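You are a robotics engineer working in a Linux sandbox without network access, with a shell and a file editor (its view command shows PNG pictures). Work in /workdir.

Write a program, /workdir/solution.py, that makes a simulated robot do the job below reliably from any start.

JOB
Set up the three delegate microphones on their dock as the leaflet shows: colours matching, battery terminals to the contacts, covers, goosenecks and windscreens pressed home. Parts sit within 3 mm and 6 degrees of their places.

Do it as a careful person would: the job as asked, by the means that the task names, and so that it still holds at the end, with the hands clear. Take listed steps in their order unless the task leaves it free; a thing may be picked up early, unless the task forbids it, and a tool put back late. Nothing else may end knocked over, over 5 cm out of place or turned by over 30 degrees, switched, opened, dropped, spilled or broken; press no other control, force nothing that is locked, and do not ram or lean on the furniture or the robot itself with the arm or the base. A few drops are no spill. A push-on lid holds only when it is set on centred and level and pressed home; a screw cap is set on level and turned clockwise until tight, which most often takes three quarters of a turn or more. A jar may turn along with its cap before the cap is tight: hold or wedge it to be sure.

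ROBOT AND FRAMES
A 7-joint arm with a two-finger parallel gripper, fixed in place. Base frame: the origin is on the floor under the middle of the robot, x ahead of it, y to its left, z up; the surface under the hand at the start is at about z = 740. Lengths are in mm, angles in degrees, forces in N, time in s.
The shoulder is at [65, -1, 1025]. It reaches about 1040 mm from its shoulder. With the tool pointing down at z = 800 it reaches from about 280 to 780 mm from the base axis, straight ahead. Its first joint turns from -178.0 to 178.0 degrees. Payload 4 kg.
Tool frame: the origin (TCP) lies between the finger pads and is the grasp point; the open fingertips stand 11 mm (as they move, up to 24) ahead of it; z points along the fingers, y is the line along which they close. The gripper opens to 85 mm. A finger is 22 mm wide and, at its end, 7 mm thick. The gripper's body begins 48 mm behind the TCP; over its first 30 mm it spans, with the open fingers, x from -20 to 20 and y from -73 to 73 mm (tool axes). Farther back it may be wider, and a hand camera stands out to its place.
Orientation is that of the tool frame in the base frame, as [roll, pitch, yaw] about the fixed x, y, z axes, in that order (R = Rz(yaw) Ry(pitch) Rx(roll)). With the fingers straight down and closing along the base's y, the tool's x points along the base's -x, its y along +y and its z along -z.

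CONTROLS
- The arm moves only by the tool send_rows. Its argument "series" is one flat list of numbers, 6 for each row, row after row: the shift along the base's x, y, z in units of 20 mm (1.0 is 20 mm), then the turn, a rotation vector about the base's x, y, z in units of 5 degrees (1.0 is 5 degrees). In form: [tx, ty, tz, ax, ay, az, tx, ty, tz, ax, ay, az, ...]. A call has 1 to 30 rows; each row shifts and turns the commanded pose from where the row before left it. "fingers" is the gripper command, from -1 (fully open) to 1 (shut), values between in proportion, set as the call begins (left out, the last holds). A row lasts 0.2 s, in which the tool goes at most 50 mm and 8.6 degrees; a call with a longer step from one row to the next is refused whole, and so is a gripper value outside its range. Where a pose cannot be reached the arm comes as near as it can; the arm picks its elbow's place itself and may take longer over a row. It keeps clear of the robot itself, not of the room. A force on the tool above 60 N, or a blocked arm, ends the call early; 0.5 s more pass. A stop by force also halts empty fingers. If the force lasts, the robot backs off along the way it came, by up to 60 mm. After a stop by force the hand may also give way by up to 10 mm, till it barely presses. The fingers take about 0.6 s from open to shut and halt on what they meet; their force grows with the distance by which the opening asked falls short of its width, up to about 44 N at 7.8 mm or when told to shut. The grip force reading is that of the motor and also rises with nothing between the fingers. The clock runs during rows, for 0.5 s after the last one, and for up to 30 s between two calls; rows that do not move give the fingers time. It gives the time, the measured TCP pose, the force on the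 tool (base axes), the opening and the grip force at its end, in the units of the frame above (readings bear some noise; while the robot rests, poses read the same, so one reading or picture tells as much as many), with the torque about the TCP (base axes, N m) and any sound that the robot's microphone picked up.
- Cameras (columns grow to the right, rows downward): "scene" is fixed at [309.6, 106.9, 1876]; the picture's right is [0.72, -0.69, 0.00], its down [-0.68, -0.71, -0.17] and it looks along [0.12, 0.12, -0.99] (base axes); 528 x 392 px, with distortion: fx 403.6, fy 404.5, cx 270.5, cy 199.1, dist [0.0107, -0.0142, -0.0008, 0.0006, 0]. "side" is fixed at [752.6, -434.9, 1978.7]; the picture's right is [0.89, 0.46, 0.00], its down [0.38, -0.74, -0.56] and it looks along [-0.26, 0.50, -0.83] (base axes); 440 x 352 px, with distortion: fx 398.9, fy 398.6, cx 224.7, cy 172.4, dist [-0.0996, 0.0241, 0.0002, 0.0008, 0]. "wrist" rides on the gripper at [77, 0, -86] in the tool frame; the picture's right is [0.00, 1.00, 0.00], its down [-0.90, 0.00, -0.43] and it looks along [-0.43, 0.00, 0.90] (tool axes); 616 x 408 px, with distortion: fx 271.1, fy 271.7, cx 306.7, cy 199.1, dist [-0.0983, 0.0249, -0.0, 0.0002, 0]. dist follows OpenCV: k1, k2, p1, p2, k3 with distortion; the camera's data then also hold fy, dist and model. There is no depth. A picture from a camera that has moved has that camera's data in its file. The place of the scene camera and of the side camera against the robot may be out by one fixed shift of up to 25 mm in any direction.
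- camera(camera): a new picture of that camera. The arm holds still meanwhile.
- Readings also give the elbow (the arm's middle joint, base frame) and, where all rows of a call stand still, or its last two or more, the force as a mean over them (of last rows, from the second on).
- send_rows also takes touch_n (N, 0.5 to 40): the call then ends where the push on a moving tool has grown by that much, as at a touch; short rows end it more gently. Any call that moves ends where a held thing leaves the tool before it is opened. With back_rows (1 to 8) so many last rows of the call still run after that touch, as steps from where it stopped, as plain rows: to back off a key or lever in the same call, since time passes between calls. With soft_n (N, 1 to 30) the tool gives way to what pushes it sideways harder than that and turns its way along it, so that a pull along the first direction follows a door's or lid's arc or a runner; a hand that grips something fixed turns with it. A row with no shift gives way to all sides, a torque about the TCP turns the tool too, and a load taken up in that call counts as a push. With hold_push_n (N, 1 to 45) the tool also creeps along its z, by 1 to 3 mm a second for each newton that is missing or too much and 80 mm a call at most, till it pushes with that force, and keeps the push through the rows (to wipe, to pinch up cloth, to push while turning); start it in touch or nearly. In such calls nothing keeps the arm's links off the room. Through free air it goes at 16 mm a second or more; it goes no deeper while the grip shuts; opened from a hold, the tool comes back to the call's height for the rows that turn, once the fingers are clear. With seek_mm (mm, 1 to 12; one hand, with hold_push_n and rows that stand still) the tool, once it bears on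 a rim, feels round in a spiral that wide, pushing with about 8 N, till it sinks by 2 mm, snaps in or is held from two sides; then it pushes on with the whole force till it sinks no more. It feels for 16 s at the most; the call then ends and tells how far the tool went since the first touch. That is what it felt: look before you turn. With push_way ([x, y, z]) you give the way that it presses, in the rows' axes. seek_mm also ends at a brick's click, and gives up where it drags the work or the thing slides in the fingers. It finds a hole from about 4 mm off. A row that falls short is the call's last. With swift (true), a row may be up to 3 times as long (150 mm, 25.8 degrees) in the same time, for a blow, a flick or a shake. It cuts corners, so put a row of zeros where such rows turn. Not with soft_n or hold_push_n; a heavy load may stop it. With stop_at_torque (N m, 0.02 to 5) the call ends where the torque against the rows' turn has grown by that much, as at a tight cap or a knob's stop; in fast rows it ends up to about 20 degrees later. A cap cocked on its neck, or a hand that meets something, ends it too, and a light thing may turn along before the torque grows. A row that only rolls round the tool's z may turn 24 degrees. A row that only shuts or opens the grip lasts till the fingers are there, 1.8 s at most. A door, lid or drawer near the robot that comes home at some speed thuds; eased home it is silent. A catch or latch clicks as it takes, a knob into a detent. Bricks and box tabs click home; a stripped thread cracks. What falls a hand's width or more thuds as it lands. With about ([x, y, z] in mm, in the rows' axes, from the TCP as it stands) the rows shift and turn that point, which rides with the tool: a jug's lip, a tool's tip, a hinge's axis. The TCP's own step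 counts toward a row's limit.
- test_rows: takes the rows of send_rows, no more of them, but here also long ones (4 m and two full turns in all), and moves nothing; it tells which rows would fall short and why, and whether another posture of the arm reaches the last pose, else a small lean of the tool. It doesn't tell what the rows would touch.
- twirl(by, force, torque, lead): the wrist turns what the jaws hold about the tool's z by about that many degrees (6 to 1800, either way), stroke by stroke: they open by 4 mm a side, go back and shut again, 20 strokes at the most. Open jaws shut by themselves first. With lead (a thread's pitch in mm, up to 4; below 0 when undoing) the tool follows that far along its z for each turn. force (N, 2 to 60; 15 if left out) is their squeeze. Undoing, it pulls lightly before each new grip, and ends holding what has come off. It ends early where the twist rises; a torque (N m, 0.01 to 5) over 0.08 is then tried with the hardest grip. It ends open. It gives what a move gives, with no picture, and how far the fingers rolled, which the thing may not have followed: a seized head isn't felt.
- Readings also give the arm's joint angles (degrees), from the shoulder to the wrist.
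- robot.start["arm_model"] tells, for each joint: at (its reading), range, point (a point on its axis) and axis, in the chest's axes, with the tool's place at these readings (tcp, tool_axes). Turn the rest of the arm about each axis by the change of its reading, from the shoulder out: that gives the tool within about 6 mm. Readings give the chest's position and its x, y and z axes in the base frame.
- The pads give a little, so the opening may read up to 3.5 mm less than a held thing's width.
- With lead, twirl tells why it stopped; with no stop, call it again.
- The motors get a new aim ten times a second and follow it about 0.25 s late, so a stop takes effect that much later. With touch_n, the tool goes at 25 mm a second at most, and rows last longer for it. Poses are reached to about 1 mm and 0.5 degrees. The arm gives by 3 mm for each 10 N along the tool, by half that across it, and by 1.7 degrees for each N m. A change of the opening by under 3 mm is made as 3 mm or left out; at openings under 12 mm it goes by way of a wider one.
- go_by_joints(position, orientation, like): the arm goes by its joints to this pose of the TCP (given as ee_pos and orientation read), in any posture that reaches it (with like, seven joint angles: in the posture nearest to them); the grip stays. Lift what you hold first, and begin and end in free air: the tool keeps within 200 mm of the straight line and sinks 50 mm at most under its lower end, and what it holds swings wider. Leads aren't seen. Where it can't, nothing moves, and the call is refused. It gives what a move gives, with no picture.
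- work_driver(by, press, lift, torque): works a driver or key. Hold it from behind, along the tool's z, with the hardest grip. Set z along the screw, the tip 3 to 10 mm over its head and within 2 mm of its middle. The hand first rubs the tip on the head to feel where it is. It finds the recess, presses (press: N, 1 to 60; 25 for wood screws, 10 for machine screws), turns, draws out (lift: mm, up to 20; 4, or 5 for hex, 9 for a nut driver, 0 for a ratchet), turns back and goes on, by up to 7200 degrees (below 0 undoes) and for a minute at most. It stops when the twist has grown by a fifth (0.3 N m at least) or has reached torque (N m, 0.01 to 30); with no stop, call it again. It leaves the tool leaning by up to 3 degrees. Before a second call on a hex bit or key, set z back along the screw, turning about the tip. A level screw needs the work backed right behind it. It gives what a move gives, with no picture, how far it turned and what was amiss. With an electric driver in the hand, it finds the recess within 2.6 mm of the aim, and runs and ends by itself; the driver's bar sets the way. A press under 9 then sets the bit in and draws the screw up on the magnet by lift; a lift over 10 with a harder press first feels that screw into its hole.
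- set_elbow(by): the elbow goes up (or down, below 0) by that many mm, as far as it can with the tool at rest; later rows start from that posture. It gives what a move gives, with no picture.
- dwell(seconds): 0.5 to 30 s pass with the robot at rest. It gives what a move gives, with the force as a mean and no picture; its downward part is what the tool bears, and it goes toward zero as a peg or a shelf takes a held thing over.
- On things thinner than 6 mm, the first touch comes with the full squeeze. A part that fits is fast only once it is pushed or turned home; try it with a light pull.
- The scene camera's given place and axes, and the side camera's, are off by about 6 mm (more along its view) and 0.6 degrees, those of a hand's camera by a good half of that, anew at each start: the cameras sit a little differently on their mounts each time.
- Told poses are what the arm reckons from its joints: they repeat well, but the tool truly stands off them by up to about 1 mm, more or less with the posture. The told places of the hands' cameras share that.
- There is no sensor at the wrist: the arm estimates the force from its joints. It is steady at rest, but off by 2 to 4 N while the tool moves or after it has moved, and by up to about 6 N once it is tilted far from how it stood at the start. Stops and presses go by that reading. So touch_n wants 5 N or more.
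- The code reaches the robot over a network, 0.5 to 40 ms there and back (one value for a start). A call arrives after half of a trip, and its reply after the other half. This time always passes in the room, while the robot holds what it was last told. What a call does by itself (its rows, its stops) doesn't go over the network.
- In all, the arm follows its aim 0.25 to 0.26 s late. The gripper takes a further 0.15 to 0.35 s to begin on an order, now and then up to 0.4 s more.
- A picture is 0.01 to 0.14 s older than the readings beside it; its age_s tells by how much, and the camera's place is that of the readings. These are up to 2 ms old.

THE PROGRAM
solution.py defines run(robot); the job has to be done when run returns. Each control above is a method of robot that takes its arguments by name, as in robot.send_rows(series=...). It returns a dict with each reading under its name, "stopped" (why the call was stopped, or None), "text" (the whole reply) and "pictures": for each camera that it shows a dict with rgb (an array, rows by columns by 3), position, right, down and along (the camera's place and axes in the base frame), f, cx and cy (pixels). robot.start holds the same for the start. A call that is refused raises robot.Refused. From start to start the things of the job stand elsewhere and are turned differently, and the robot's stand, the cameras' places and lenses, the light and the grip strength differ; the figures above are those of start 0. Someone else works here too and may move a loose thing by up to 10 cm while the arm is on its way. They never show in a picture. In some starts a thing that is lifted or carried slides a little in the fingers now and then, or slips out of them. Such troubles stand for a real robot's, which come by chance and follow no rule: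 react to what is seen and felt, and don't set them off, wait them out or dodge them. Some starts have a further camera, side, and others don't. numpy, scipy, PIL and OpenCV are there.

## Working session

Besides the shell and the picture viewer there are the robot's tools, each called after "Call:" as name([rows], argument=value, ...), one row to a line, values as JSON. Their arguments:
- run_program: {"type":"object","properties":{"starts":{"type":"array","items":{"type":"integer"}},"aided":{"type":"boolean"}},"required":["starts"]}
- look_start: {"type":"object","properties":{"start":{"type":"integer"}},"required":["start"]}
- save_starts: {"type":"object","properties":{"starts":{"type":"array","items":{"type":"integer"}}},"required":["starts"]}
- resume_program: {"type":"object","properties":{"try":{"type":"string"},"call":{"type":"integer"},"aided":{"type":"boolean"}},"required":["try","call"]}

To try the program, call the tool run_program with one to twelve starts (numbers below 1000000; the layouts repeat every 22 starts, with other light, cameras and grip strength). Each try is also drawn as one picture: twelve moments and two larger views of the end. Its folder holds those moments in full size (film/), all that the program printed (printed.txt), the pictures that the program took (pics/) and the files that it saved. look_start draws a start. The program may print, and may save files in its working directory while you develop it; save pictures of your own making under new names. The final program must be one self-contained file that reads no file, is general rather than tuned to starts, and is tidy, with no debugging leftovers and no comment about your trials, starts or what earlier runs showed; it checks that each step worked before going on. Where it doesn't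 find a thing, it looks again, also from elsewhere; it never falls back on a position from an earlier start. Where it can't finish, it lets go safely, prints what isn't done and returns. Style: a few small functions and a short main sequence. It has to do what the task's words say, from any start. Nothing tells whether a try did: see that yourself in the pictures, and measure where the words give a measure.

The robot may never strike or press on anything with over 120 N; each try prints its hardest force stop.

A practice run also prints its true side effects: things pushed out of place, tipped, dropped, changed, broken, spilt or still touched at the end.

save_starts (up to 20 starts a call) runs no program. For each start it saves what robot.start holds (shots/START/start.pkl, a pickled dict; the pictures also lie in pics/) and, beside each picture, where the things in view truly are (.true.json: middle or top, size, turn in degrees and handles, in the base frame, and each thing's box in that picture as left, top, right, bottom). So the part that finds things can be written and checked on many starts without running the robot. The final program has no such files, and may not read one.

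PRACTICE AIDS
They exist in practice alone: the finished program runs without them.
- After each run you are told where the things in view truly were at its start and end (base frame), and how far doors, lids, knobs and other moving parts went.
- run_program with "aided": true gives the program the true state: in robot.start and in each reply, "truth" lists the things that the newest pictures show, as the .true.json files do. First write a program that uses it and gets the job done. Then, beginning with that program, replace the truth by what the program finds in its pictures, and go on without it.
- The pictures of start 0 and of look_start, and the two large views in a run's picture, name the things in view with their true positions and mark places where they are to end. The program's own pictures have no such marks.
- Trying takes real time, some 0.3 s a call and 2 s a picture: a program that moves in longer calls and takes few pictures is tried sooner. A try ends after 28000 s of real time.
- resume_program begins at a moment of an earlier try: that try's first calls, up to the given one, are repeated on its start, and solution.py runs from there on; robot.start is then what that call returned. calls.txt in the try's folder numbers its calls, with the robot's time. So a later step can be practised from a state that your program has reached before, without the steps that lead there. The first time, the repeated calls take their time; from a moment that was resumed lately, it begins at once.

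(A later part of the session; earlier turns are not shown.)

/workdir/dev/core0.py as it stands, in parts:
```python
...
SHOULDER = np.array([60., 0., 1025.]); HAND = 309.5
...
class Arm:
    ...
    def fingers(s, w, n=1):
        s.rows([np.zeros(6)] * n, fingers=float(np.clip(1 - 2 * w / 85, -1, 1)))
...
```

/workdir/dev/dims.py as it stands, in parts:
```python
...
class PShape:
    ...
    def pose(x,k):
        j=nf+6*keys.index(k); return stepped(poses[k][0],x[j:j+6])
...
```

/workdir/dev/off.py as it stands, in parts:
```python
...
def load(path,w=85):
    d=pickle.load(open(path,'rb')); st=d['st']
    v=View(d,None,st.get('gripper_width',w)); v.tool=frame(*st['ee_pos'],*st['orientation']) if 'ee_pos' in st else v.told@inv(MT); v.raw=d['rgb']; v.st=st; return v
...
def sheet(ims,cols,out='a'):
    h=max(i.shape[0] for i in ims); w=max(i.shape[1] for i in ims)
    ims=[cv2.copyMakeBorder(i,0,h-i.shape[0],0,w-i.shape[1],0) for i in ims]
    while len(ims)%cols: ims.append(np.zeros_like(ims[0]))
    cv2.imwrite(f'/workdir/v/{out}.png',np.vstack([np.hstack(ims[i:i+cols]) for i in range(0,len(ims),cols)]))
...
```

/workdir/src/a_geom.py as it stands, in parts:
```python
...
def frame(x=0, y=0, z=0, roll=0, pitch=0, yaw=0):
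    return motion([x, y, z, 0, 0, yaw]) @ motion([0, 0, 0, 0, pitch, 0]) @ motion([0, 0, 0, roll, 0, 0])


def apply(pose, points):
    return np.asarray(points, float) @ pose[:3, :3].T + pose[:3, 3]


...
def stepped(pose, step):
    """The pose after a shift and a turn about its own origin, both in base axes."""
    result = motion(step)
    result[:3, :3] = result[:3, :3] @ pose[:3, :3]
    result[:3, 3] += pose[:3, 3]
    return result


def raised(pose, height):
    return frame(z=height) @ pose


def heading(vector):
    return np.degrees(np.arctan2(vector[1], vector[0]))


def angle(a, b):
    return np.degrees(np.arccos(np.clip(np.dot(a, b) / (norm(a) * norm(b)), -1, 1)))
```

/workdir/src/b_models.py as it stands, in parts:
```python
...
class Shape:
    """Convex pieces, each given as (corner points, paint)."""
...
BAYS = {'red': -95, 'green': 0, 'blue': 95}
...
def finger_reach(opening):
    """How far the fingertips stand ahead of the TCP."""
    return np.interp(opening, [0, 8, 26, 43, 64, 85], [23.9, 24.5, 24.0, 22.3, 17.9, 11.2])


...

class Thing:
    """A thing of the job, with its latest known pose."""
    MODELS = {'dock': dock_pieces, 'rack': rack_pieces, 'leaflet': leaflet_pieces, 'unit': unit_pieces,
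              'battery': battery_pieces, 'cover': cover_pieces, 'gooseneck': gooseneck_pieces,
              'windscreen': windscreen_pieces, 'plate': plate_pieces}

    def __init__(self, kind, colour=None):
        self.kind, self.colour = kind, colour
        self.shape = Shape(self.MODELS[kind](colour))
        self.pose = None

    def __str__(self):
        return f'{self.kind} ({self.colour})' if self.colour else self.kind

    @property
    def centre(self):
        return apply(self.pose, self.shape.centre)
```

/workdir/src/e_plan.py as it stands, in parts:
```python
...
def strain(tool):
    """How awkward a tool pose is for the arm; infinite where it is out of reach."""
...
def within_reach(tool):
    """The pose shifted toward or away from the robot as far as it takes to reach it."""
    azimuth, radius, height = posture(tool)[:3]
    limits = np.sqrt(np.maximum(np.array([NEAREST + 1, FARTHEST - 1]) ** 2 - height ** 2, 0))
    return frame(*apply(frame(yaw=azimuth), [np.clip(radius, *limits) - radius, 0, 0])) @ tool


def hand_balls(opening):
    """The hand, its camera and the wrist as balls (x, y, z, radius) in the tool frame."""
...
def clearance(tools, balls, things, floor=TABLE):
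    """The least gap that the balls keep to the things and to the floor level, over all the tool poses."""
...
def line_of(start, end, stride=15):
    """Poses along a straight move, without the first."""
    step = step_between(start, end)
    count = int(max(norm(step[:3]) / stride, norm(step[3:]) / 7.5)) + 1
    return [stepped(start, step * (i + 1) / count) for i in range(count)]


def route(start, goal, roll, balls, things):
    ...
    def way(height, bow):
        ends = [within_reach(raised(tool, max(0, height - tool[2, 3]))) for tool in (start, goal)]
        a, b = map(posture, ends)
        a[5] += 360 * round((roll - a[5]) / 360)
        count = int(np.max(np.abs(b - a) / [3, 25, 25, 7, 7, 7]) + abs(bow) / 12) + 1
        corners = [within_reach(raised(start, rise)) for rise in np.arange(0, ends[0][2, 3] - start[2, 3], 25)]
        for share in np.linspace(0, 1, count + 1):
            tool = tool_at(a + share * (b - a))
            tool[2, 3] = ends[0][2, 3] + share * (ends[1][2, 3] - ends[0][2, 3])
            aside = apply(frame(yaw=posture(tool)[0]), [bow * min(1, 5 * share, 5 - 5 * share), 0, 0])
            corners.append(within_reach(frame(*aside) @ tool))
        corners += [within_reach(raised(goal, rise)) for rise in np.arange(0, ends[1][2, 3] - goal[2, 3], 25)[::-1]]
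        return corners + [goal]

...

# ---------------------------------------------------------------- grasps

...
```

```bash
cd /workdir; ls runs/007_start0 runs/010_start2; cat dev/e3.py; cat dev/t2.py; head -c 1500 runs/010_start2/calls.txt; grep -n "foam" runs/010_start2/printed.txt | cut -c1-330
```

```text
runs/007_start0:
calls.txt
film
film.png
pics
printed.txt
solution.py
truth.pkl
x_c0.pkl
x_c0.png
x_c1.pkl
x_c1.png
x_c2.pkl
x_c2.png
x_s0.pkl
x_s0.png
x_s1.pkl
x_s1.png
x_s2.pkl
x_s2.png
x_s3.pkl
x_s3.png
x_s4.pkl
x_s4.png
x_s5.pkl
x_s5.png

runs/010_start2:
calls.txt
film
film.png
pics
printed.txt
solution.py
x_bat_at.pkl
x_bat_at.png
x_bat_done.pkl
x_bat_done.png
x_bat_held.pkl
x_bat_held.png
x_bat_hover.pkl
x_bat_hover.png
x_bat_pre.pkl
x_bat_pre.png
x_cover_at.pkl
x_cover_at.png
x_cover_done.pkl
x_cover_done.png
x_cover_held.pkl
x_cover_held.png
x_cover_hover.pkl
x_cover_hover.png
x_cover_pre.pkl
x_cover_pre.png
x_cover_touch.pkl
x_cover_touch.png
x_foam_at.pkl
x_foam_at.png
x_foam_done.pkl
x_foam_done.png
x_foam_held.pkl
x_foam_held.png
x_foam_hover.pkl
x_foam_hover.png
x_foam_pre.pkl
x_foam_pre.png
x_foam_pressed.pkl
x_foam_pressed.png
x_foam_touch.pkl
x_foam_touch.png
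x_goose2_at.pkl
x_goose2_at.png
x_goose2_held.pkl
x_goose2_held.png
x_goose2_pre.pkl
x_goose2_pre.png
x_goose_at.pkl
x_goose_at.png
x_goose_done.pkl
x_goose_done.png
x_goose_held.pkl
x_goose_held.png
x_goose_hover.pkl
x_goose_hover.png
x_goose_pre.pkl
x_goose_pre.png
x_goose_touch.pkl
x_goose_touch.png
x_plate_at.pkl
x_plate_at.png
x_plate_done.pkl
x_plate_done.png
x_plate_held.pkl
x_plate_held.png
x_plate_hover.pkl
x_plate_hover.png
x_plate_pre.pkl
x_plate_pre.png
x_plate_touch.pkl
x_plate_touch.png
x_unit_at.pkl
x_unit_at.png
x_unit_done.pkl
x_unit_done.png
x_unit_held.pkl
x_unit_held.png
x_unit_hover.pkl
x_unit_hover.png
x_unit_pre.pkl
x_unit_pre.png
def run(robot):
    a = Arm(robot); a.show('start')
    a.go([400, 100, 950], down(90, 0))
    rng = np.random.default_rng(0)
    for k in range(4):
        p = np.array([450, 60, 860]) + rng.uniform(-40, 40, 3); R = down(rng.uniform(-40, 60), 0)
        for i in range(5):
            a.go(p, R)
            print(k, i, a.st['t'], np.round(a.p - p, 2), np.round(Rot.from_matrix(a.R @ R.T).as_rotvec(degrees=True), 2), a.st['force'])
        for i in range(2):
            a.st = robot.send_rows(series=[0] * 12)
            print('  zero', a.st['t'], np.round(a.p - p, 2), np.round(Rot.from_matrix(a.R @ R.T).as_rotvec(degrees=True), 2), a.st['force'])
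        a.st = robot.dwell(seconds=1)
        print('  dwell', a.st['t'], np.round(a.p - p, 2), np.round(Rot.from_matrix(a.R @ R.T).as_rotvec(degrees=True), 2), a.st['force'])
        for i in range(3):
            a.st = robot.send_rows(series=[0.015, 0, 0, 0, 0, 0])
            print('  +.3x', a.st['t'], np.round(a.p - p, 2), np.round(Rot.from_matrix(a.R @ R.T).as_rotvec(degrees=True), 2), a.st['force'])
    a.go([505, 51, 830], down(0, 0))
    for f in (-1, -.8, -.6, -.4, -.2, 0, .2, .4, .6, .7, .8, .9, 1, .8, .4, 0):
        a.st = robot.send_rows(series=[0] * 6, fingers=f); print(f, a.st['t'], a.st['gripper_width'], a.st['finger_force']); a.snap(f'x_f{a.st["gripper_width"]:.0f}')
    print(a.st['text'])
    for f in (1, .8, .4, 0, -.5, -1):
        a.st = robot.send_rows(series=[0] * 6, fingers=f)
        a.go([505, 3.5, 800], down(90, 0)); a.go([505, 3.5, 755], touch_n=5); a.show(f'touch {f}')
        a.st = robot.dwell(seconds=.5); a.show('   '); 
        if f == 1: print(a.st['text'])
        a.go([505, 3.5, 800])
    print(robot.test_rows(series=[20, 0, 0, 0, 0, 0, 0, 0, 3, 0, 0, 0]))
exec(open('dev/off.py').read())
ims=[]; out={}
for s in range(22):
    View.mount=np.eye(4); t0=time.time()
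    run=f'00[78]_start{s}'; sw=[L(run,f's{i}') for i in range(6)]; cv=[L(run,f'c{i}') for i in range(3)]
    tr=pickle.load(open(glob.glob(f'runs/{run}/truth.pkl')[0],'rb')); td=[t for t in tr if t['name']=='charging dock'][0]
    dock=Thing('dock'); r=search(dock,sw,[],[frame(z=TABLE)]); dock.pose=r[0][1]; p0=six(dock.pose); t1=time.time()
    sup=calibrate(dock,cv); p=six(dock.pose)
    print(s,np.round([x[0] for x in r[:6]],2),'err0',p0[:2]-td['centre'][:2],'err',p[:2]-td['centre'][:2],p[2],round((p[5]-td['yaw']+180)%360-180,1),'mount',six(View.mount),'sup %.2f t %.1f %.1f'%(sup,t1-t0,time.time()-t1))
    out[s]=(View.mount,dock.pose)
pickle.dump(out,open('dev/cal.pkl','wb'))
1 0.9 s send_rows
2 3.3 s send_rows
3 3.3 s camera
4 6.3 s send_rows
5 6.3 s camera
6 8.0 s send_rows
7 9.0 s send_rows
8 9.0 s camera
9 15.0 s send_rows
10 15.0 s camera
11 17.3 s send_rows
12 18.4 s send_rows
13 19.7 s send_rows
14 19.8 s camera
15 20.9 s send_rows
16 24.4 s send_rows
17 24.5 s camera
18 27.4 s send_rows
19 27.5 s camera
20 29.1 s send_rows
21 30.2 s send_rows
22 30.3 s camera
23 33.8 s send_rows
24 33.8 s camera
25 35.8 s send_rows
26 37.0 s send_rows
27 38.1 s send_rows
28 38.1 s camera
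29 39.5 s send_rows
30 40.4 s send_rows
31 42.0 s send_rows
32 42.9 s send_rows
33 44.1 s send_rows
34 48.2 s send_rows
35 48.3 s camera
36 51.2 s send_rows
37 51.2 s camera
38 52.6 s send_rows
39 53.5 s send_rows
40 53.6 s camera
41 57.4 s send_rows
42 57.5 s camera
43 59.4 s send_rows
44 59.4 s camera
45 61.0 s send_rows
46 62.5 s send_rows
47 64.0 s send_rows
48 65.6 s send_rows
49 66.5 s send_rows
50 67.7 s send_rows
51 68.8 s send_rows
52 68.8 s camera
53 69.8 s send_rows
54 73.7 s send_rows
55 73.7 s camera
56 76.7 s send_rows
57 76.7 s camera
58 77.9 s send_rows
59 78.8 s send_rows
60 78.9 s camera
61 83.8 s send_rows
62 83.9 s camera
63 86.0 s send_rows
64 86.0 s camera
65 87.6 s send_rows
66 89.1 s send_rows
67 90.7 s send_rows
68 92.2 s send_rows
69 93.8 s send_rows
70 94.8 s send_rows
71 94.8 s camera
72 96.0 s send_rows
73 102.7 s send_rows
74 102.8 s camera
75 106.1 s send_rows
76 106.2 s camera
77 107.5 s send_rows
78 108.5 s send_rows
79 108.5 s camera
80 1120:before foam t 94.8 p [561.4, 146.6, 961.8] [179.9, -0.3, 20.1] F [-0.2, 1.1, -0.8] w 29.6 0.0 q [21, 32, 8, 78, -4, 70, 7] | None {}
21:foam shut t 107.5 p [286.5, 113.0, 764.4] [-180.0, -44.8, -41.0] F [-1.2, -1.5, 3.6] w 21.6 3.7 q [98, 54, 30, 142, 57, 18, -174] | None {}
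22:foam hover t 116.9 p [555.7, 141.7, 975.0] [-179.9, 44.9, -140.1] F [-0.2, 2.5, -1.0] w 21.6 2.5 q [36, 20, 46, 123, -87, 43, -66] | None {}
23:foam touch t 118.9 p [556.3, 140.8, 952.6] [-179.8, 45.2, -140.1] F [0.2, 1.1, 0.3] w 21.3 1.9 q [36, 24, 46, 125, -94, 45, -59] | stopped in row 1: the held thing left the tool; the commanded pose is now the measured one {}
24:foam push 10 t 120.5 p [556.7, 141.2, 942.7] [-179.9, 45.3, -140.1] F [-0.9, 0.9, 1.9] w 21.3 1.3 q [35, 25, 46, 126, -97, 46, -56] | None {}
25:foam push 20 t 122.0 p [556.4, 140.8, 919.6] [-179.9, 45.1, -140.1] F [0.0, 1.8, 0.1] w 20.8 0.1 q [33, 29, 45, 127, -102, 48, -51] | None {'heard': 'thud'}
26:foam push 30 t 123.5 p [556.3, 140.9, 889.7] [-179.9, 45.1, -140.1] F [-0.1, 1.5, -0.5] w 20.8 0.0 q [32, 34, 44, 129, -108, 52, -44] | None {}
27:foam push 45 t 125.1 p [555.8, 140.4, 859.2] [-179.9, 45.1, -140.2] F [0.5, 2.0, -1.4] w 20.8 0.0 q [30, 39, 42, 130, -114, 55, -39] | None {}
```

```bash
cd /workdir; sed -n '/^def run/,$p' runs/007_start0/solution.py; python - <<'E'
import pickle
d=pickle.load(open('runs/007_start0/truth.pkl','rb'))
for t in d[:3]+d[-4:]: print(t)
s=pickle.load(open('shots/0/start.pkl','rb')); print({k:(v if k not in('pictures','text') else '') for k,v in s.items()})
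E
python - <<'E'
import cv2,numpy as np
ims=[cv2.imread(f'/workdir/runs/010_start2/x_{n}.png') for n in ['foam_at','foam_hover','foam_touch','plate_hover']]
cv2.imwrite('/workdir/v/a.png',np.vstack([np.hstack(ims[:2]),np.hstack(ims[2:])]))
E
```

```text
def run(robot):
    a = Arm(robot)
    tr = robot.start['truth']
    pickle.dump(tr, open('truth.pkl', 'wb'))
    things = tr['things'] if isinstance(tr, dict) and 'things' in tr else tr
    if isinstance(things, dict): things = [t for v in things.values() for t in (v['things'] if isinstance(v, dict) else v)]
    dock = [t for t in things if t['name'] == 'charging dock'][0]['centre']
    side = 1 if a.st['joint angles'][6] > 0 else -1
    def cyl(r, th, z): return np.array([60 + r * np.cos(np.radians(th)), r * np.sin(np.radians(th)), z])
    th0 = np.degrees(np.arctan2(a.p[1], a.p[0] - 60))
    a.go(cyl(460, th0, 1130), down(th0 + side * 120, 0))
    ths = np.linspace(-55, 85, 6)
    if th0 > 15: ths = ths[::-1]
    a.go(cyl(460, th0, 1130), down(th0 + side * 90, 15))
    for i, th in enumerate(ths):
        if abs(th - th0) > 35: a.go(cyl(460, (th + th0) / 2, 1130), down((th + th0) / 2 + side * 90, 15))
        a.go(cyl(460, th, 1130), down(th + side * 90, 15), pad=1); a.snap(f'x_s{i}'); th0 = th
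    th = np.degrees(np.arctan2(dock[1], dock[0] - 60))
    a.go(cyl(460, (th + th0) / 2, 1100), down((th + th0) / 2 + side * 90, 15))
    for i, (tw, tilt) in enumerate([(110, 0), (0, 20), (-110, 0)]):
        p, R = a.view([dock[0], dock[1], 763], 330, th + side * tw, tilt)
        a.go(p, R, pad=1); a.snap(f'x_c{i}'); a.show()
{'name': 'charging dock', 'centre': [497.0, 249.0, 751.0], 'size': [290.0, 175.0, 23.0], 'yaw': -45.0, 'tilt': 0, 'foot_top_z': [740.0, 763.0]}
{'name': 'delegate unit', 'centre': [372.0, 449.0, 758.0], 'size': [58.0, 140.0, 36.0], 'yaw': -47.0, 'tilt': 0, 'foot_top_z': [740.0, 776.0]}
{'name': 'block battery', 'centre': [466.0, 31.0, 749.0], 'size': [26.0, 48.0, 18.0], 'yaw': -166.0, 'tilt': 0, 'foot_top_z': [740.0, 757.0]}
{'name': 'foam windscreen', 'centre': [633.0, 26.0, 753.0], 'size': [26.0, 26.0, 37.0], 'yaw': -74.0, 'tilt': 90, 'foot_top_z': [740.0, 766.0]}
{'name': 'battery cover', 'centre': [221.0, 289.0, 747.0], 'size': [50.0, 61.0, 14.0], 'yaw': 155.0, 'tilt': 0, 'foot_top_z': [740.0, 754.0]}
{'name': 'gooseneck', 'centre': [793.0, 60.0, 837.0], 'size': [18.0, 18.0, 165.0], 'yaw': 45.0, 'tilt': 0, 'foot_top_z': [754.0, 919.0]}
{'name': 'foam windscreen', 'centre': [659.0, -65.0, 753.0], 'size': [26.0, 26.0, 37.0], 'yaw': -119.0, 'tilt': 90, 'foot_top_z': [740.0, 766.0]}
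{'stopped': None, 'text': '', 't': 0.0, 'ee_pos': [114.9, 412.4, 1010.3], 'orientation': [-180.0, 0.0, 179.9], 'force': [0.0, 0.0, 0.0], 'torque': [0.0, 0.0, 0.0], 'gripper_width': 85.1, 'finger_force': 0.1, 'joint angles': [81.6, 16.7, -0.9, 93.4, 0.3, 69.9, 97.4], 'elbow': [83.0, 118.9, 1427.9], 'chest position': [0.1, -0.0, 1025.0], 'chest axes': [[1.0, 0.0, 0.0], [0.0, 1.0, 0.0], [0.0, 0.0, 1.0]], 'pictures': '', 'arm_model': {'at': [81.59, 16.74, -0.9, 93.39, 0.32, 69.88, 97.36], 'range': [[-175.0, 175.0], [-126.0, 126.0], [-175.0, 175.0], [2.0, 145.0], [-175.0, 175.0], [-117.0, 117.0], [-175.0, 175.0]], 'point': [[60.0, 0.0, -128.4], [65.3, -0.8, 0.0], [80.5, 58.2, 201.5], [83.0, 119.0, 403.0], [102.1, 313.9, 331.3], [114.8, 412.5, 294.8], [114.8, 412.5, 127.3]], 'axis': [[0.0, 0.0, 1.0], [-0.9893, 0.1462, 0.0], [-0.0421, -0.285, -0.9576], [-0.9913, 0.1313, 0.0045], [-0.1218, -0.931, 0.3441], [-0.9916, 0.1294, -0.0007], [-0.0007, 0.0003, 1.0]], 'slides': [False, False, False, False, False, False, False], 'tcp': [114.9, 412.5, -14.7], 'tool_axes': [[-1.0, 0.0013, -0.0007], [0.0013, 1.0, -0.0003], [0.0007, -0.0003, -1.0]]}}
```

View /workdir/v/a.png

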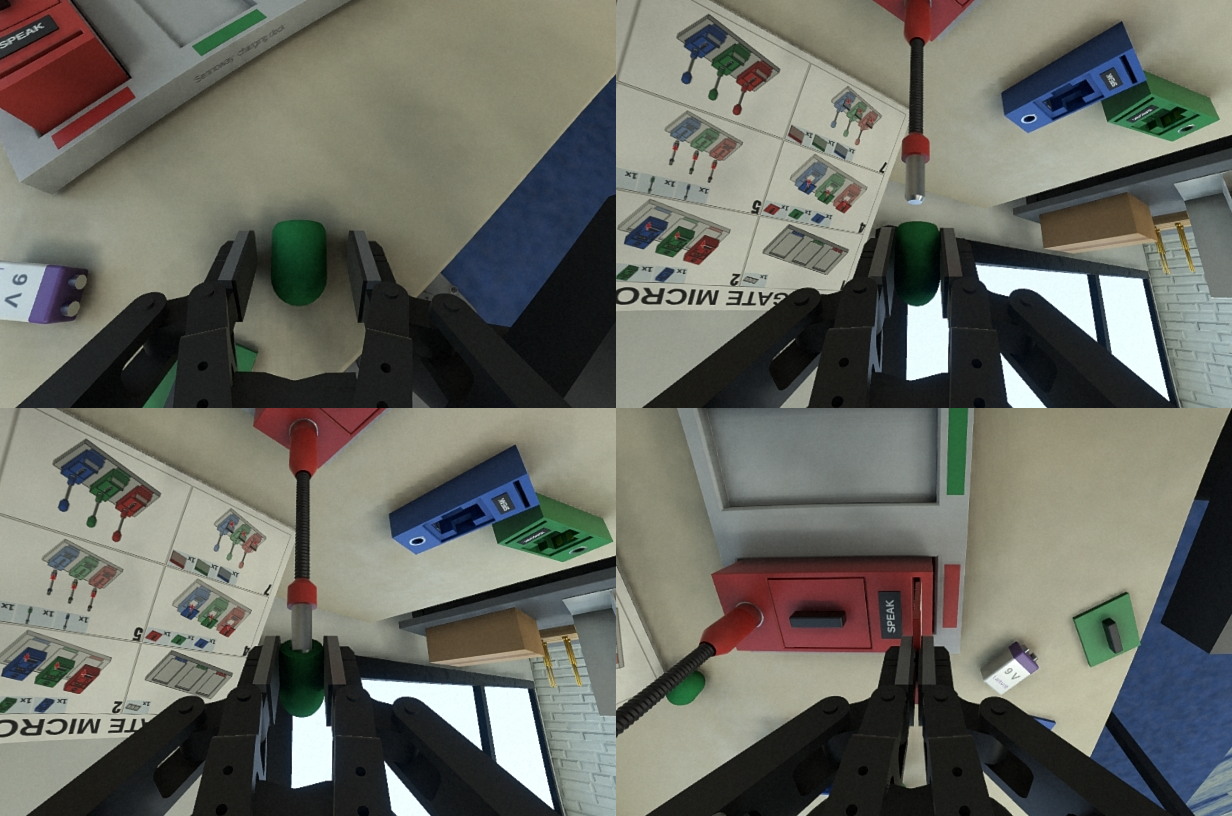

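```bash
cd /workdir; python - <<'E'
import pickle,glob,numpy as np
for f in sorted(glob.glob('shots/*/start.pkl'),key=lambda f:int(f.split('/')[1])):
    s=pickle.load(open(f,'rb')); print(f.split('/')[1],s['ee_pos'],s['orientation'],s['chest position'],s['arm_model']['point'][0],np.round(s['joint angles']).astype(int).tolist(),list(s['pictures']))
print({t['foot_top_z'][0] for f in glob.glob('runs/00[78]*/truth.pkl') for t in pickle.load(open(f,'rb')) if t['name']=='charging dock'})
d=pickle.load(open('runs/010_start2/x_foam_at.pkl','rb')); print({k:v for k,v in d.items() if k!='rgb'})
E
```

```text
0 [114.9, 412.4, 1010.3] [-180.0, 0.0, 179.9] [0.1, -0.0, 1025.0] [60.0, 0.0, -128.4] [82, 17, -1, 93, 0, 70, 97] ['scene', 'wrist', 'side']
1 [241.2, 391.3, 1056.8] [-179.9, -0.1, 180.0] [0.1, 0.0, 1024.8] [60.0, 0.0, -128.4] [65, 17, 0, 84, 0, 79, 115] ['scene', 'wrist', 'side']
2 [514.6, 176.8, 1015.4] [180.0, 0.1, -180.0] [-0.1, 0.1, 1024.9] [60.0, 0.0, -128.4] [-2, 31, -40, 78, 20, 78, 142] ['scene', 'wrist', 'side']
3 [417.4, -302.2, 1035.9] [-180.0, 0.0, -180.0] [0.1, 0.0, 1024.8] [60.0, 0.0, -128.4] [-32, 22, 12, 80, -5, 78, -135] ['scene', 'wrist', 'side']
4 [540.7, -51.9, 981.1] [-180.0, 0.0, 180.0] [0.0, 0.1, 1024.9] [60.0, 0.0, -128.4] [21, 31, 45, 85, -22, 73, -154] ['scene', 'wrist', 'side']
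5 [245.7, 383.0, 1015.3] [180.0, 0.0, -179.9] [-0.1, -0.1, 1024.9] [60.0, 0.0, -128.4] [64, 18, 0, 91, 0, 71, 116] ['scene', 'wrist', 'side']
6 [452.6, 79.8, 1083.0] [179.9, -0.1, -180.0] [-0.0, -0.1, 1024.7] [60.0, 0.0, -128.4] [-33, 24, -66, 84, 22, 86, 147] ['scene', 'wrist', 'side']
7 [273.9, -343.6, 993.7] [180.0, 0.0, -180.0] [-0.0, -0.0, 1025.0] [60.0, 0.0, -128.4] [-58, 16, 0, 98, 0, 66, -122] ['scene', 'wrist', 'side']
8 [533.6, -100.9, 1016.0] [180.0, 0.0, 180.0] [0.0, -0.0, 1024.8] [60.0, 0.0, -128.4] [14, 29, 42, 80, -19, 78, -151] ['scene', 'wrist', 'side']
9 [468.8, 146.8, 1044.0] [180.0, 0.0, -180.0] [0.0, 0.0, 1024.8] [60.0, 0.0, -128.4] [-13, 25, -50, 84, 19, 80, 142] ['scene', 'wrist', 'side']
10 [514.6, -117.1, 1033.8] [180.0, 0.1, 180.0] [0.1, 0.0, 1024.9] [60.0, 0.0, -128.4] [14, 26, 45, 81, -18, 80, -149] ['scene', 'wrist', 'side']
11 [355.1, 292.2, 1023.9] [180.0, 0.0, 180.0] [-0.1, -0.0, 1024.7] [60.0, 0.0, -128.4] [42, 16, -3, 92, 1, 72, 134] ['scene', 'wrist', 'side']
12 [349.8, 298.2, 1067.0] [-179.9, 0.0, 180.0] [0.0, -0.2, 1024.6] [60.0, 0.0, -128.4] [43, 15, -3, 85, 1, 80, 134] ['scene', 'wrist', 'side']
13 [541.4, 46.1, 984.8] [-180.0, 0.0, 180.0] [-0.2, 0.0, 1024.8] [60.0, 0.0, -128.4] [-25, 36, -54, 82, 30, 76, 150] ['scene', 'wrist', 'side']
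14 [440.2, 133.2, 1060.9] [180.0, 0.0, 180.0] [-0.0, -0.1, 1024.7] [60.0, 0.0, -128.4] [-24, 24, -63, 87, 22, 82, 139] ['scene', 'wrist', 'side']
15 [348.5, 299.5, 1043.3] [179.9, -0.1, 179.9] [-0.1, -0.1, 1024.9] [60.0, 0.0, -128.4] [45, 15, -1, 89, 0, 76, 134] ['scene', 'wrist', 'side']
16 [196.2, 415.5, 1052.9] [-179.9, 0.1, -179.8] [-0.1, -0.2, 1024.8] [60.0, 0.0, -128.4] [73, 18, 1, 84, 0, 78, 109] ['scene', 'wrist', 'side']
17 [369.2, 275.4, 1086.0] [179.9, 0.1, 179.7] [-0.0, 0.3, 1024.8] [60.0, 0.0, -128.4] [34, 14, -9, 83, 2, 83, 136] ['scene', 'wrist', 'side']
18 [474.2, 265.0, 1001.2] [180.0, 0.0, 180.0] [-0.1, -0.1, 1024.7] [60.0, 0.0, -128.4] [22, 28, -18, 79, 8, 74, 140] ['scene', 'wrist', 'side']
19 [313.4, 314.3, 984.7] [179.9, -0.1, 179.9] [0.1, 0.0, 1024.8] [60.0, 0.0, -128.4] [50, 16, -1, 99, 0, 65, 129] ['scene', 'wrist', 'side']
20 [459.9, 3.0, 1054.7] [-180.0, 0.0, 179.9] [0.2, 0.1, 1024.8] [60.0, 0.0, -128.4] [-48, 44, -96, 89, 44, 95, 135] ['scene', 'wrist', 'side']
21 [146.7, 435.9, 1049.2] [-180.0, 0.0, 180.0] [0.0, 0.1, 1024.9] [60.0, 0.0, -128.4] [75, 19, -5, 83, 2, 78, 100] ['scene', 'wrist', 'side']
22 [456.2, 295.6, 989.0] [179.9, 0.0, 179.9] [0.1, 0.1, 1024.9] [60.0, 0.0, -128.4] [27, 29, -16, 80, 8, 72, 137] ['scene', 'wrist', 'side']
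23 [318.6, 331.3, 1038.2] [179.9, 0.0, 180.0] [-0.1, 0.3, 1024.9] [60.0, 0.0, -128.4] [50, 16, -2, 89, 1, 75, 128] ['scene', 'wrist', 'side']
24 [520.1, -157.0, 990.3] [180.0, 0.0, -179.9] [0.0, -0.1, 1024.8] [60.0, 0.0, -128.4] [6, 30, 41, 83, -20, 74, -144] ['scene', 'wrist', 'side']
25 [411.5, -252.0, 1091.4] [-180.0, 0.0, -180.0] [0.0, -0.0, 1024.9] [60.0, 0.0, -128.4] [-13, 18, 32, 79, -9, 86, -135] ['scene', 'wrist', 'side']
{740.0}
{'position': array([281.9, 116.6, 878.3]), 'right': array([-0.6549, -0.7556, -0.0009]), 'down': array([-0.7131,  0.6185, -0.3303]), 'along': array([ 0.25  , -0.2157, -0.9439]), 'f': 271.1, 'cx': 306.7, 'cy': 199.1, 'fy': 271.7, 'dist': array([-0.0983,  0.0249, -0.    ,  0.0002,  0.    ]), 'model': 'radial', 'age_s': 0.112, 'st': {'stopped': None, 'text': 'taken', 'taken': ''}}
```

```bash
cd /workdir; ls shots/22 shots/22/pics; python - <<'E'
import json,glob
for s in (0,22,1,23,2,24,3,25):
    f=glob.glob(f'shots/{s}/pics/*scene*.true.json')[0]; d=json.load(open(f))
    d=d['things'] if isinstance(d,dict) and 'things' in d else d
    print(s,[(t['name'][:6],t['centre'][:2],t['yaw']) for t in d][:5])
E
```

```text
shots/22:
pics
start.pkl

shots/22/pics:
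000_scene.json
000_scene.png
000_scene.true.json
000_side.json
000_side.png
000_side.true.json
000_wrist.json
000_wrist.png
000_wrist.true.json
0 [('chargi', [497.0, 249.0], -45.0), ('delega', [372.0, 449.0], -47.0), ('block ', [466.0, 31.0], -166.0), ('name p', [748.0, 16.0], -45.0), ('delega', [261.0, 666.0], -169.0)]
22 [('chargi', [497.0, 249.0], -45.0), ('delega', [372.0, 449.0], -47.0), ('block ', [466.0, 31.0], -166.0), ('name p', [748.0, 15.0], -45.0), ('delega', [261.0, 666.0], -169.0)]
1 [('chargi', [518.0, 275.0], -49.0), ('delega', [406.0, 482.0], -46.0), ('block ', [530.0, -37.0], 10.0), ('name p', [757.0, 16.0], -52.0), ('delega', [238.0, 664.0], -127.0)]
23 [('chargi', [518.0, 275.0], -49.0), ('delega', [407.0, 482.0], -46.0), ('block ', [530.0, -37.0], 10.0), ('name p', [757.0, 15.0], -52.0), ('delega', [238.0, 664.0], -127.0)]
2 [('chargi', [505.0, 51.0], -90.0), ('delega', [539.0, 264.0], 89.0), ('block ', [639.0, 95.0], -16.0), ('name p', [473.0, -282.0], -90.0), ('delega', [475.0, 487.0], 22.0)]
24 [('chargi', [505.0, 51.0], -90.0), ('delega', [539.0, 264.0], 89.0), ('block ', [639.0, 95.0], -16.0), ('name p', [473.0, -282.0], -90.0), ('delega', [475.0, 487.0], 22.0)]
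3 [('chargi', [461.0, -88.0], -79.0), ('delega', [534.0, 124.0], -85.0), ('block ', [306.0, -26.0], 149.0), ('name p', [573.0, -494.0], -68.0), ('delega', [598.0, 393.0], -63.0)]
25 [('chargi', [461.0, -88.0], -79.0), ('delega', [534.0, 124.0], -85.0), ('block ', [306.0, -26.0], 149.0), ('name p', [573.0, -494.0], -68.0), ('delega', [598.0, 393.0], -63.0)]
```

```bash
cd /workdir; python - <<'E'
import re
p='src/e_plan.py'; s=open(p).read()
i=s.index('# ---------------------------------------------------------------- grasps')
s=s[:i].rstrip('\n')+'\n'
s=s.replace("""        corners = [within_reach(raised(start, rise)) for rise in np.arange(0, ends[0][2, 3] - start[2, 3], 25)]
        for share in np.linspace(0, 1, count + 1):""","""        corners = [within_reach(raised(start, rise)) for rise in np.arange(0, ends[0][2, 3] - start[2, 3], 25)]
        for share in np.r_[0, np.linspace(0, 1, count + 1), 1]:""")
open(p,'w').write(s)
p='src/b_models.py'; s=open(p).read()
i=s.index('class Thing:')
s=s[:i]+'''class Thing:
    """A thing of the job, with its latest known pose. A part belongs on its `host`."""
    MODELS = {'dock': dock_pieces, 'rack': rack_pieces, 'leaflet': leaflet_pieces, 'unit': unit_pieces,
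              'battery': battery_pieces, 'cover': cover_pieces, 'gooseneck': gooseneck_pieces,
              'windscreen': windscreen_pieces, 'plate': plate_pieces}

    def __init__(self, kind, colour=None, host=None):
        self.kind, self.colour, self.host = kind, colour, host
        self.shape = Shape(self.MODELS[kind](colour))
        self.pose, self.done = None, False

    def __str__(self):
        return f'{self.kind} ({self.colour})' if self.colour else self.kind

    @property
    def centre(self):
        return apply(self.pose, self.shape.centre)


def besides(things, *left_out):
    """The things whose place is known, but for some."""
    return [thing for thing in things if thing.pose is not None and thing not in left_out]
'''
open(p,'w').write(s)
E
cat > src/f_grasp.py <<'E'


# ---------------------------------------------------------------- grasps

# A pinch closes along an axis of the part, about `centre`, with the fingertips `depth` below that.
# Only a part's first pinch leaves it free to go into its seat.
Pinch = namedtuple('Pinch', 'axis width centre depth')
# A part sits at `seat` on its host, `sink` below the rim; `spins` are the turns about z that look the same.
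Fitting = namedtuple('Fitting', 'host seat sink spins pinches')
ROUND = range(0, 360, 20)
FITTINGS = {
    'unit': Fitting('dock', frame(0, 4.5, 13.5), 9.5, [0], [Pinch(0, 58, (0, 2, 18), 4)]),
    'battery': Fitting('unit', frame(0, 2, 14.2), 21.5, [0], [
        Pinch(0, 26.4, (0, -1, 8.8), 1.5), Pinch(1, 48, (0, 0, 8.8), 5), Pinch(2, 17.6, (0, -1, 8.8), 8)]),
    'cover': Fitting('unit', frame(0, 2, 32), 4, [0, 180], [Pinch(0, 8, (0, 0, 9), 3.8)]),
    'gooseneck': Fitting('unit', frame(0, 52, 21), 16, ROUND, [Pinch(1, 9.7, (0, 0, 153), 10.5)]),
    'windscreen': Fitting('gooseneck', frame(z=141), 24, ROUND, [
        Pinch(1, 26, (0, 0, 18.5), 10.5), Pinch(2, 37, (0, 0, 18.5), 9)]),
    'plate': Fitting('unit', frame(0, -60.2, 22.2), 13.5, [0], [Pinch(1, 3, (0, 0, 32), 12)]),
}
Grasp = namedtuple('Grasp', 'cost pinch opening tool in_hand')
Move = namedtuple('Move', 'cost grasp target host')


def seats(part):
    """The poses at which a part is home."""
    fitting = FITTINGS[part.kind]
    bay = frame(x=BAYS[part.colour] if part.kind == 'unit' else 0)
    return [part.host.pose @ bay @ fitting.seat @ frame(yaw=spin) for spin in fitting.spins]


def spun(part, pose):
    """The poses that a round part may be said to have; when it lies, its y axis is level."""
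    if FITTINGS[part.kind].spins is not ROUND:
        return [pose]
    if abs(pose[2, 2]) > 0.9:
        return [pose @ frame(yaw=spin) for spin in ROUND[:len(ROUND) // 2]]
    return [pose @ frame(yaw=heading(-pose[2, :2]))]


def squared(in_hand, pinch):
    """The pose in the hand once the closing pads have lined the part up and centred it."""
    axis = in_hand[:3, pinch.axis] * np.sign(in_hand[1, pinch.axis])
    centre = apply(in_hand, pinch.centre)
    turn = np.degrees(np.cross(axis, [0, 1, 0]))
    return stepped(frame(*centre), [0, -centre[1], 0, *turn]) @ frame(*-centre) @ in_hand


def approach(tool):
    """Where the hand waits and looks before it goes down to a grasp."""
    return within_reach(raised(tool @ frame(z=-20), 45))


def grasps(part, pose, pinch, things):
    """The ways to pinch the part at a pose that are within reach and leave room for the fingers."""
    floor = apply(pose, part.shape.corners)[:, 2].min()
    for own, flip in itertools.product(spun(part, pose), (1, -1)):
        across, centre = flip * own[:3, pinch.axis], apply(own, pinch.centre)
        if abs(across[2]) > 0.5:
            continue
        base = frame(*centre, roll=180 - np.degrees(np.arcsin(across[2])), yaw=heading(across) + 90)
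        depth = min(pinch.depth, centre[2] - floor - 1.2)
        for tilt in (0, 10, -10, 20, -20, 32, -32, 45, -45):
            ahead = (depth - 11 * abs(np.sin(np.radians(tilt)))) / np.cos(np.radians(tilt))
            tool = base @ frame(pitch=tilt) @ frame(z=ahead - finger_reach(pinch.width))
            cost = max(strain(tool), strain(raised(tool, 25))) + abs(tilt) / 20 + max(0, -ahead) / 2
            if cost == np.inf or ahead < -9 or clearance([tool], hand_balls(pinch.width), []) < 0.5:
                continue
            for play in (20, 10):
                opening = min(85, pinch.width + play)
                gap = clearance(line_of(approach(tool), tool, 8), hand_balls(opening), things, -np.inf)
                if gap > 2:
                    cost += max(0, 12 - gap) / 6 + (20 - play) / 10
                    yield Grasp(cost, pinch, opening, tool, squared(inv(tool) @ own, pinch))
                    break


def moves(part, choices, targets, things, host=None):
    """The grasps among the choices that also serve to put the part down at a target, roughly the best first."""
    sink, options, ready = FITTINGS[part.kind].sink if host else 0, [], []
    for grasp, target in itertools.product(choices, targets):
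        tool = target @ inv(grasp.in_hand)
        cost = grasp.cost + max(strain(tool), strain(raised(tool, sink + 20))) + angle(tool[:3, 2], [0, 0, -1]) / 30
        if cost < np.inf:
            options.append(Move(cost, grasp, target, host))
    for move in sorted(options, key=lambda move: move.cost):
        while ready and ready[0].cost <= move.cost:
            yield ready.pop(0)
        tool, balls = move.target @ inv(move.grasp.in_hand), hand_balls(move.grasp.pinch.width + 8)
        way = line_of(raised(tool, sink + 50), tool)
        gap = min(clearance(way, balls, besides(things, host), -np.inf),
                  clearance([raised(tool, sink + 6)], balls, [host] if host else [], TABLE - 40) + 6,
                  clearance([tool], balls, []) + 2)
        if gap > 2:
            ready = sorted(ready + [move._replace(cost=move.cost + max(0, 15 - gap) / 5)], key=lambda move: move.cost)
    yield from ready
E
cat > dev/t7.py <<'E'
exec(open('dev/off.py').read())
def world(s):
    inv_=pickle.load(open(f'dev/inv{s}.pkl','rb')); T={}
    for k,c,p in inv_: T[k,c]=Thing(k,c); T[k,c].pose=p
    for (k,c),t in T.items():
        if k in FITTINGS: h=FITTINGS[k].host; t.host=T[h,None if h=='dock' else c]
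    return T
if __name__=='__main__':
  for s in [int(a) for a in sys.argv[1:]] or range(22):
    T=world(s); things=list(T.values()); line=f'{s}:'; t0=time.time()
    for k in FITTINGS:
        line+=' '+k[:2]
        for c in COLOURS:
            part=T[k,c]; o=besides(things,part)
            g=list(grasps(part,part.pose,FITTINGS[k].pinches[0],o))
            m=next(moves(part,g,seats(part),o,part.host),None)
            if m is None: line+=f' NONE({len(g)})'; part.pose=seats(part)[0]; continue
            tool=m.target@inv(m.grasp.in_hand)
            line+=' %.0f'%m.cost+('[%.0f/%.0f]'%(angle(m.grasp.tool[:3,2],[0,0,-1]),angle(tool[:3,2],[0,0,-1])) if angle(tool[:3,2],[0,0,-1])>5 or k=='windscreen' else '')
            part.pose=m.target
    print(line,'t%.0f'%(time.time()-t0),flush=True)
E
export OMP_NUM_THREADS=1 OPENBLAS_NUM_THREADS=1; python dev/t7.py
```

```text
0: un 0 1 0 ba 4 1 1 co 2 2 2 go 1[10/10] 2[20/20] 0 wi 4[0/90] 4[0/90] 9[20/110] pl 1 1 1 t2
1: un 1 0 0 ba 1 3 1 co 2 2 2 go 1[10/10] 2[20/20] 1[10/10] wi 4[0/90] 4[0/90] 4[0/90] pl 1 1 1 t2
2: un 2 0 0 ba 3 1 1 co 2 3[10/10] 2 go 0 0 0 wi 5[0/90] 6[45/45] 4[10/80] pl 1 1 1 t4
3: un 0 0 0 ba 1 3[10/10] 2[10/10] co 2 2 2 go 1[10/10] 2[20/20] 0 wi 3[0/90] 4[0/90] 4[0/90] pl 2[10/10] 1 1 t2
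4: un 0 0 0 ba 3 1 2 co 2 2 3[10/10] go 1[10/10] 1[10/10] 1[10/10] wi 4[32/58] 5[10/100] 4[10/80] pl 1 1 1 t2
5: un 0 1[10/10] 0 ba 1 1 1 co 2 2 2 go 0 0 0 wi 5[20/70] 3[0/90] 4[0/90] pl 1 1 1 t4
6: un 0 0 0 ba 3 3 1 co 3[10/10] 2 2 go 1[10/10] 2[20/20] 1 wi 4[0/90] 4[0/90] 4[0/90] pl 2 1 1 t2
7: un 0 0 0 ba 1 1 1 co 3[10/10] 2 2 go 1[10/10] 2[20/20] 0 wi 4[0/90] 7[0/90] 4[20/70] pl 2 1 1 t2
8: un 0 0 1 ba 1 1 2 co 2 2 2 go 1[10/10] 1[10/10] 0 wi 4[10/80] 4[20/70] 4[32/58] pl 1 1 1 t2
9: un 2 2 1[10/10] ba 1 1 1 co 2 3[10/10] 2 go 1[10/10] 1[10/10] 0 wi 4[0/90] NONE(0) 4[32/58] pl 1 1 1 t2
10: un 1 1[10/10] 0 ba 1 1 1 co 2 3 2 go 0 1[10/10] 0 wi 4[10/80] 5[0/90] 3[0/90] pl 1 1 1 t3
11: un 1 0 0 ba 1 3 1 co 2 2 2 go 0 0 0 wi 5[0/90] 6[10/80] 5[10/80] pl 1 1 1 t3
12: un 0 3[20/20] 0 ba 3[10/10] 2[10/10] 1 co 3[10/10] 2 3[10/10] go 0 0 0 wi 3[0/90] 5[45/45] 3[0/90] pl 1 1 1 t3
13: un 0 0 1 ba 1 1 1 co 2 2 2 go 2[20/20] 3[32/32] 2[20/20] wi 4[20/70] 4[0/90] 4[0/90] pl 4[20/20] 1 2[10/10] t1
14: un 2 NONE(5) 0 ba 2 1 1 co 2 2 2 go 1[10/10] 2[10/10] 1 wi 4[0/90] 4[0/90] 4[0/90] pl 1 1 1 t2
15: un 3 0 1 ba 2 1 1 co 2 2 2 go 1[10/10] 2[20/20] 1[10/10] wi 4[0/90] 4[0/90] 5[0/90] pl 2[10/10] 1 1 t2
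16: un 0 1[10/10] 1[10/10] ba 1 1 1 co 2 2 2 go 0 1[10/10] 0 wi 4[0/90] 4[20/70] NONE(0) pl 1 1 1 t2
17: un 2 1 2 ba 4 1 1 co 2 2 2 go 1 1[10/10] 0 wi 4[20/70] 4[0/90] 4[0/90] pl 1 1 1 t2
18: un 0 2[10/10] 0 ba 1 1 1 co 2 2 2 go 0 0 0 wi 6[10/100] 4[0/90] 4[0/90] pl 1 1 1 t3
19: un 1 0 0 ba 3 1 1 co 3[10/10] 2 2 go 0 0 0 wi 4[10/80] 7[10/100] 4[0/90] pl 1 1 1 t3
20: un 3 1[10/10] 1 ba 1 1 1 co 2 2 2 go 1[10/10] 2[20/20] 1[10/10] wi 4[0/90] 4[32/58] 4[0/90] pl 2 1 1 t2
21: un 4 0 2 ba 3 2 1 co 2 2 2 go 2[20/20] 2[20/20] 1[10/10] wi 4[0/90] 4[32/58] 4[0/90] pl 2 1 1 t2
```

```bash
cd /workdir; cat > dev/t8.py <<'E'
__name__='x'; exec(open('dev/t7.py').read())
ims=[]
for s,key in((9,('windscreen','green')),(16,('windscreen','blue')),(14,('unit','green'))):
    T=world(s); p=T[key]; print(s,six(p.pose),'axis heading',heading(p.pose[:3,2]),'az',heading(p.centre-SHOULDER),'r',norm((p.centre-SHOULDER)[:2]))
    im=np.full((620,620,3),255,'u1'); px=lambda P:np.int32(np.c_[310-P[:,1]*.35,560-P[:,0]*.35-60])
    for t in T.values(): cv2.polylines(im,[cv2.convexHull(px(apply(t.pose,t.shape.corners)))],True,(0,0,255) if t is p else (0,0,0))
    cv2.circle(im,tuple(px(SHOULDER[None])[0].tolist()),5,(255,0,0)); ims.append(im[100:540,30:590])
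sheet(ims,3)
E
python dev/t8.py
```

```text
9 [944.46 181.07 753.     7.52  90.   -68.44] axis heading -75.95976836501767 az 10.398828942670912 r 903.7893330194659
16 [798.87 170.44 753.3    5.49  90.   101.95] axis heading 96.46420972788488 az 14.373030634104511 r 760.5955913305506
14 [247.36 790.17 740.25  -0.02  -0.01  14.45] axis heading 119.60341013600086 az 76.66128930364059 r 812.0807586503262
```

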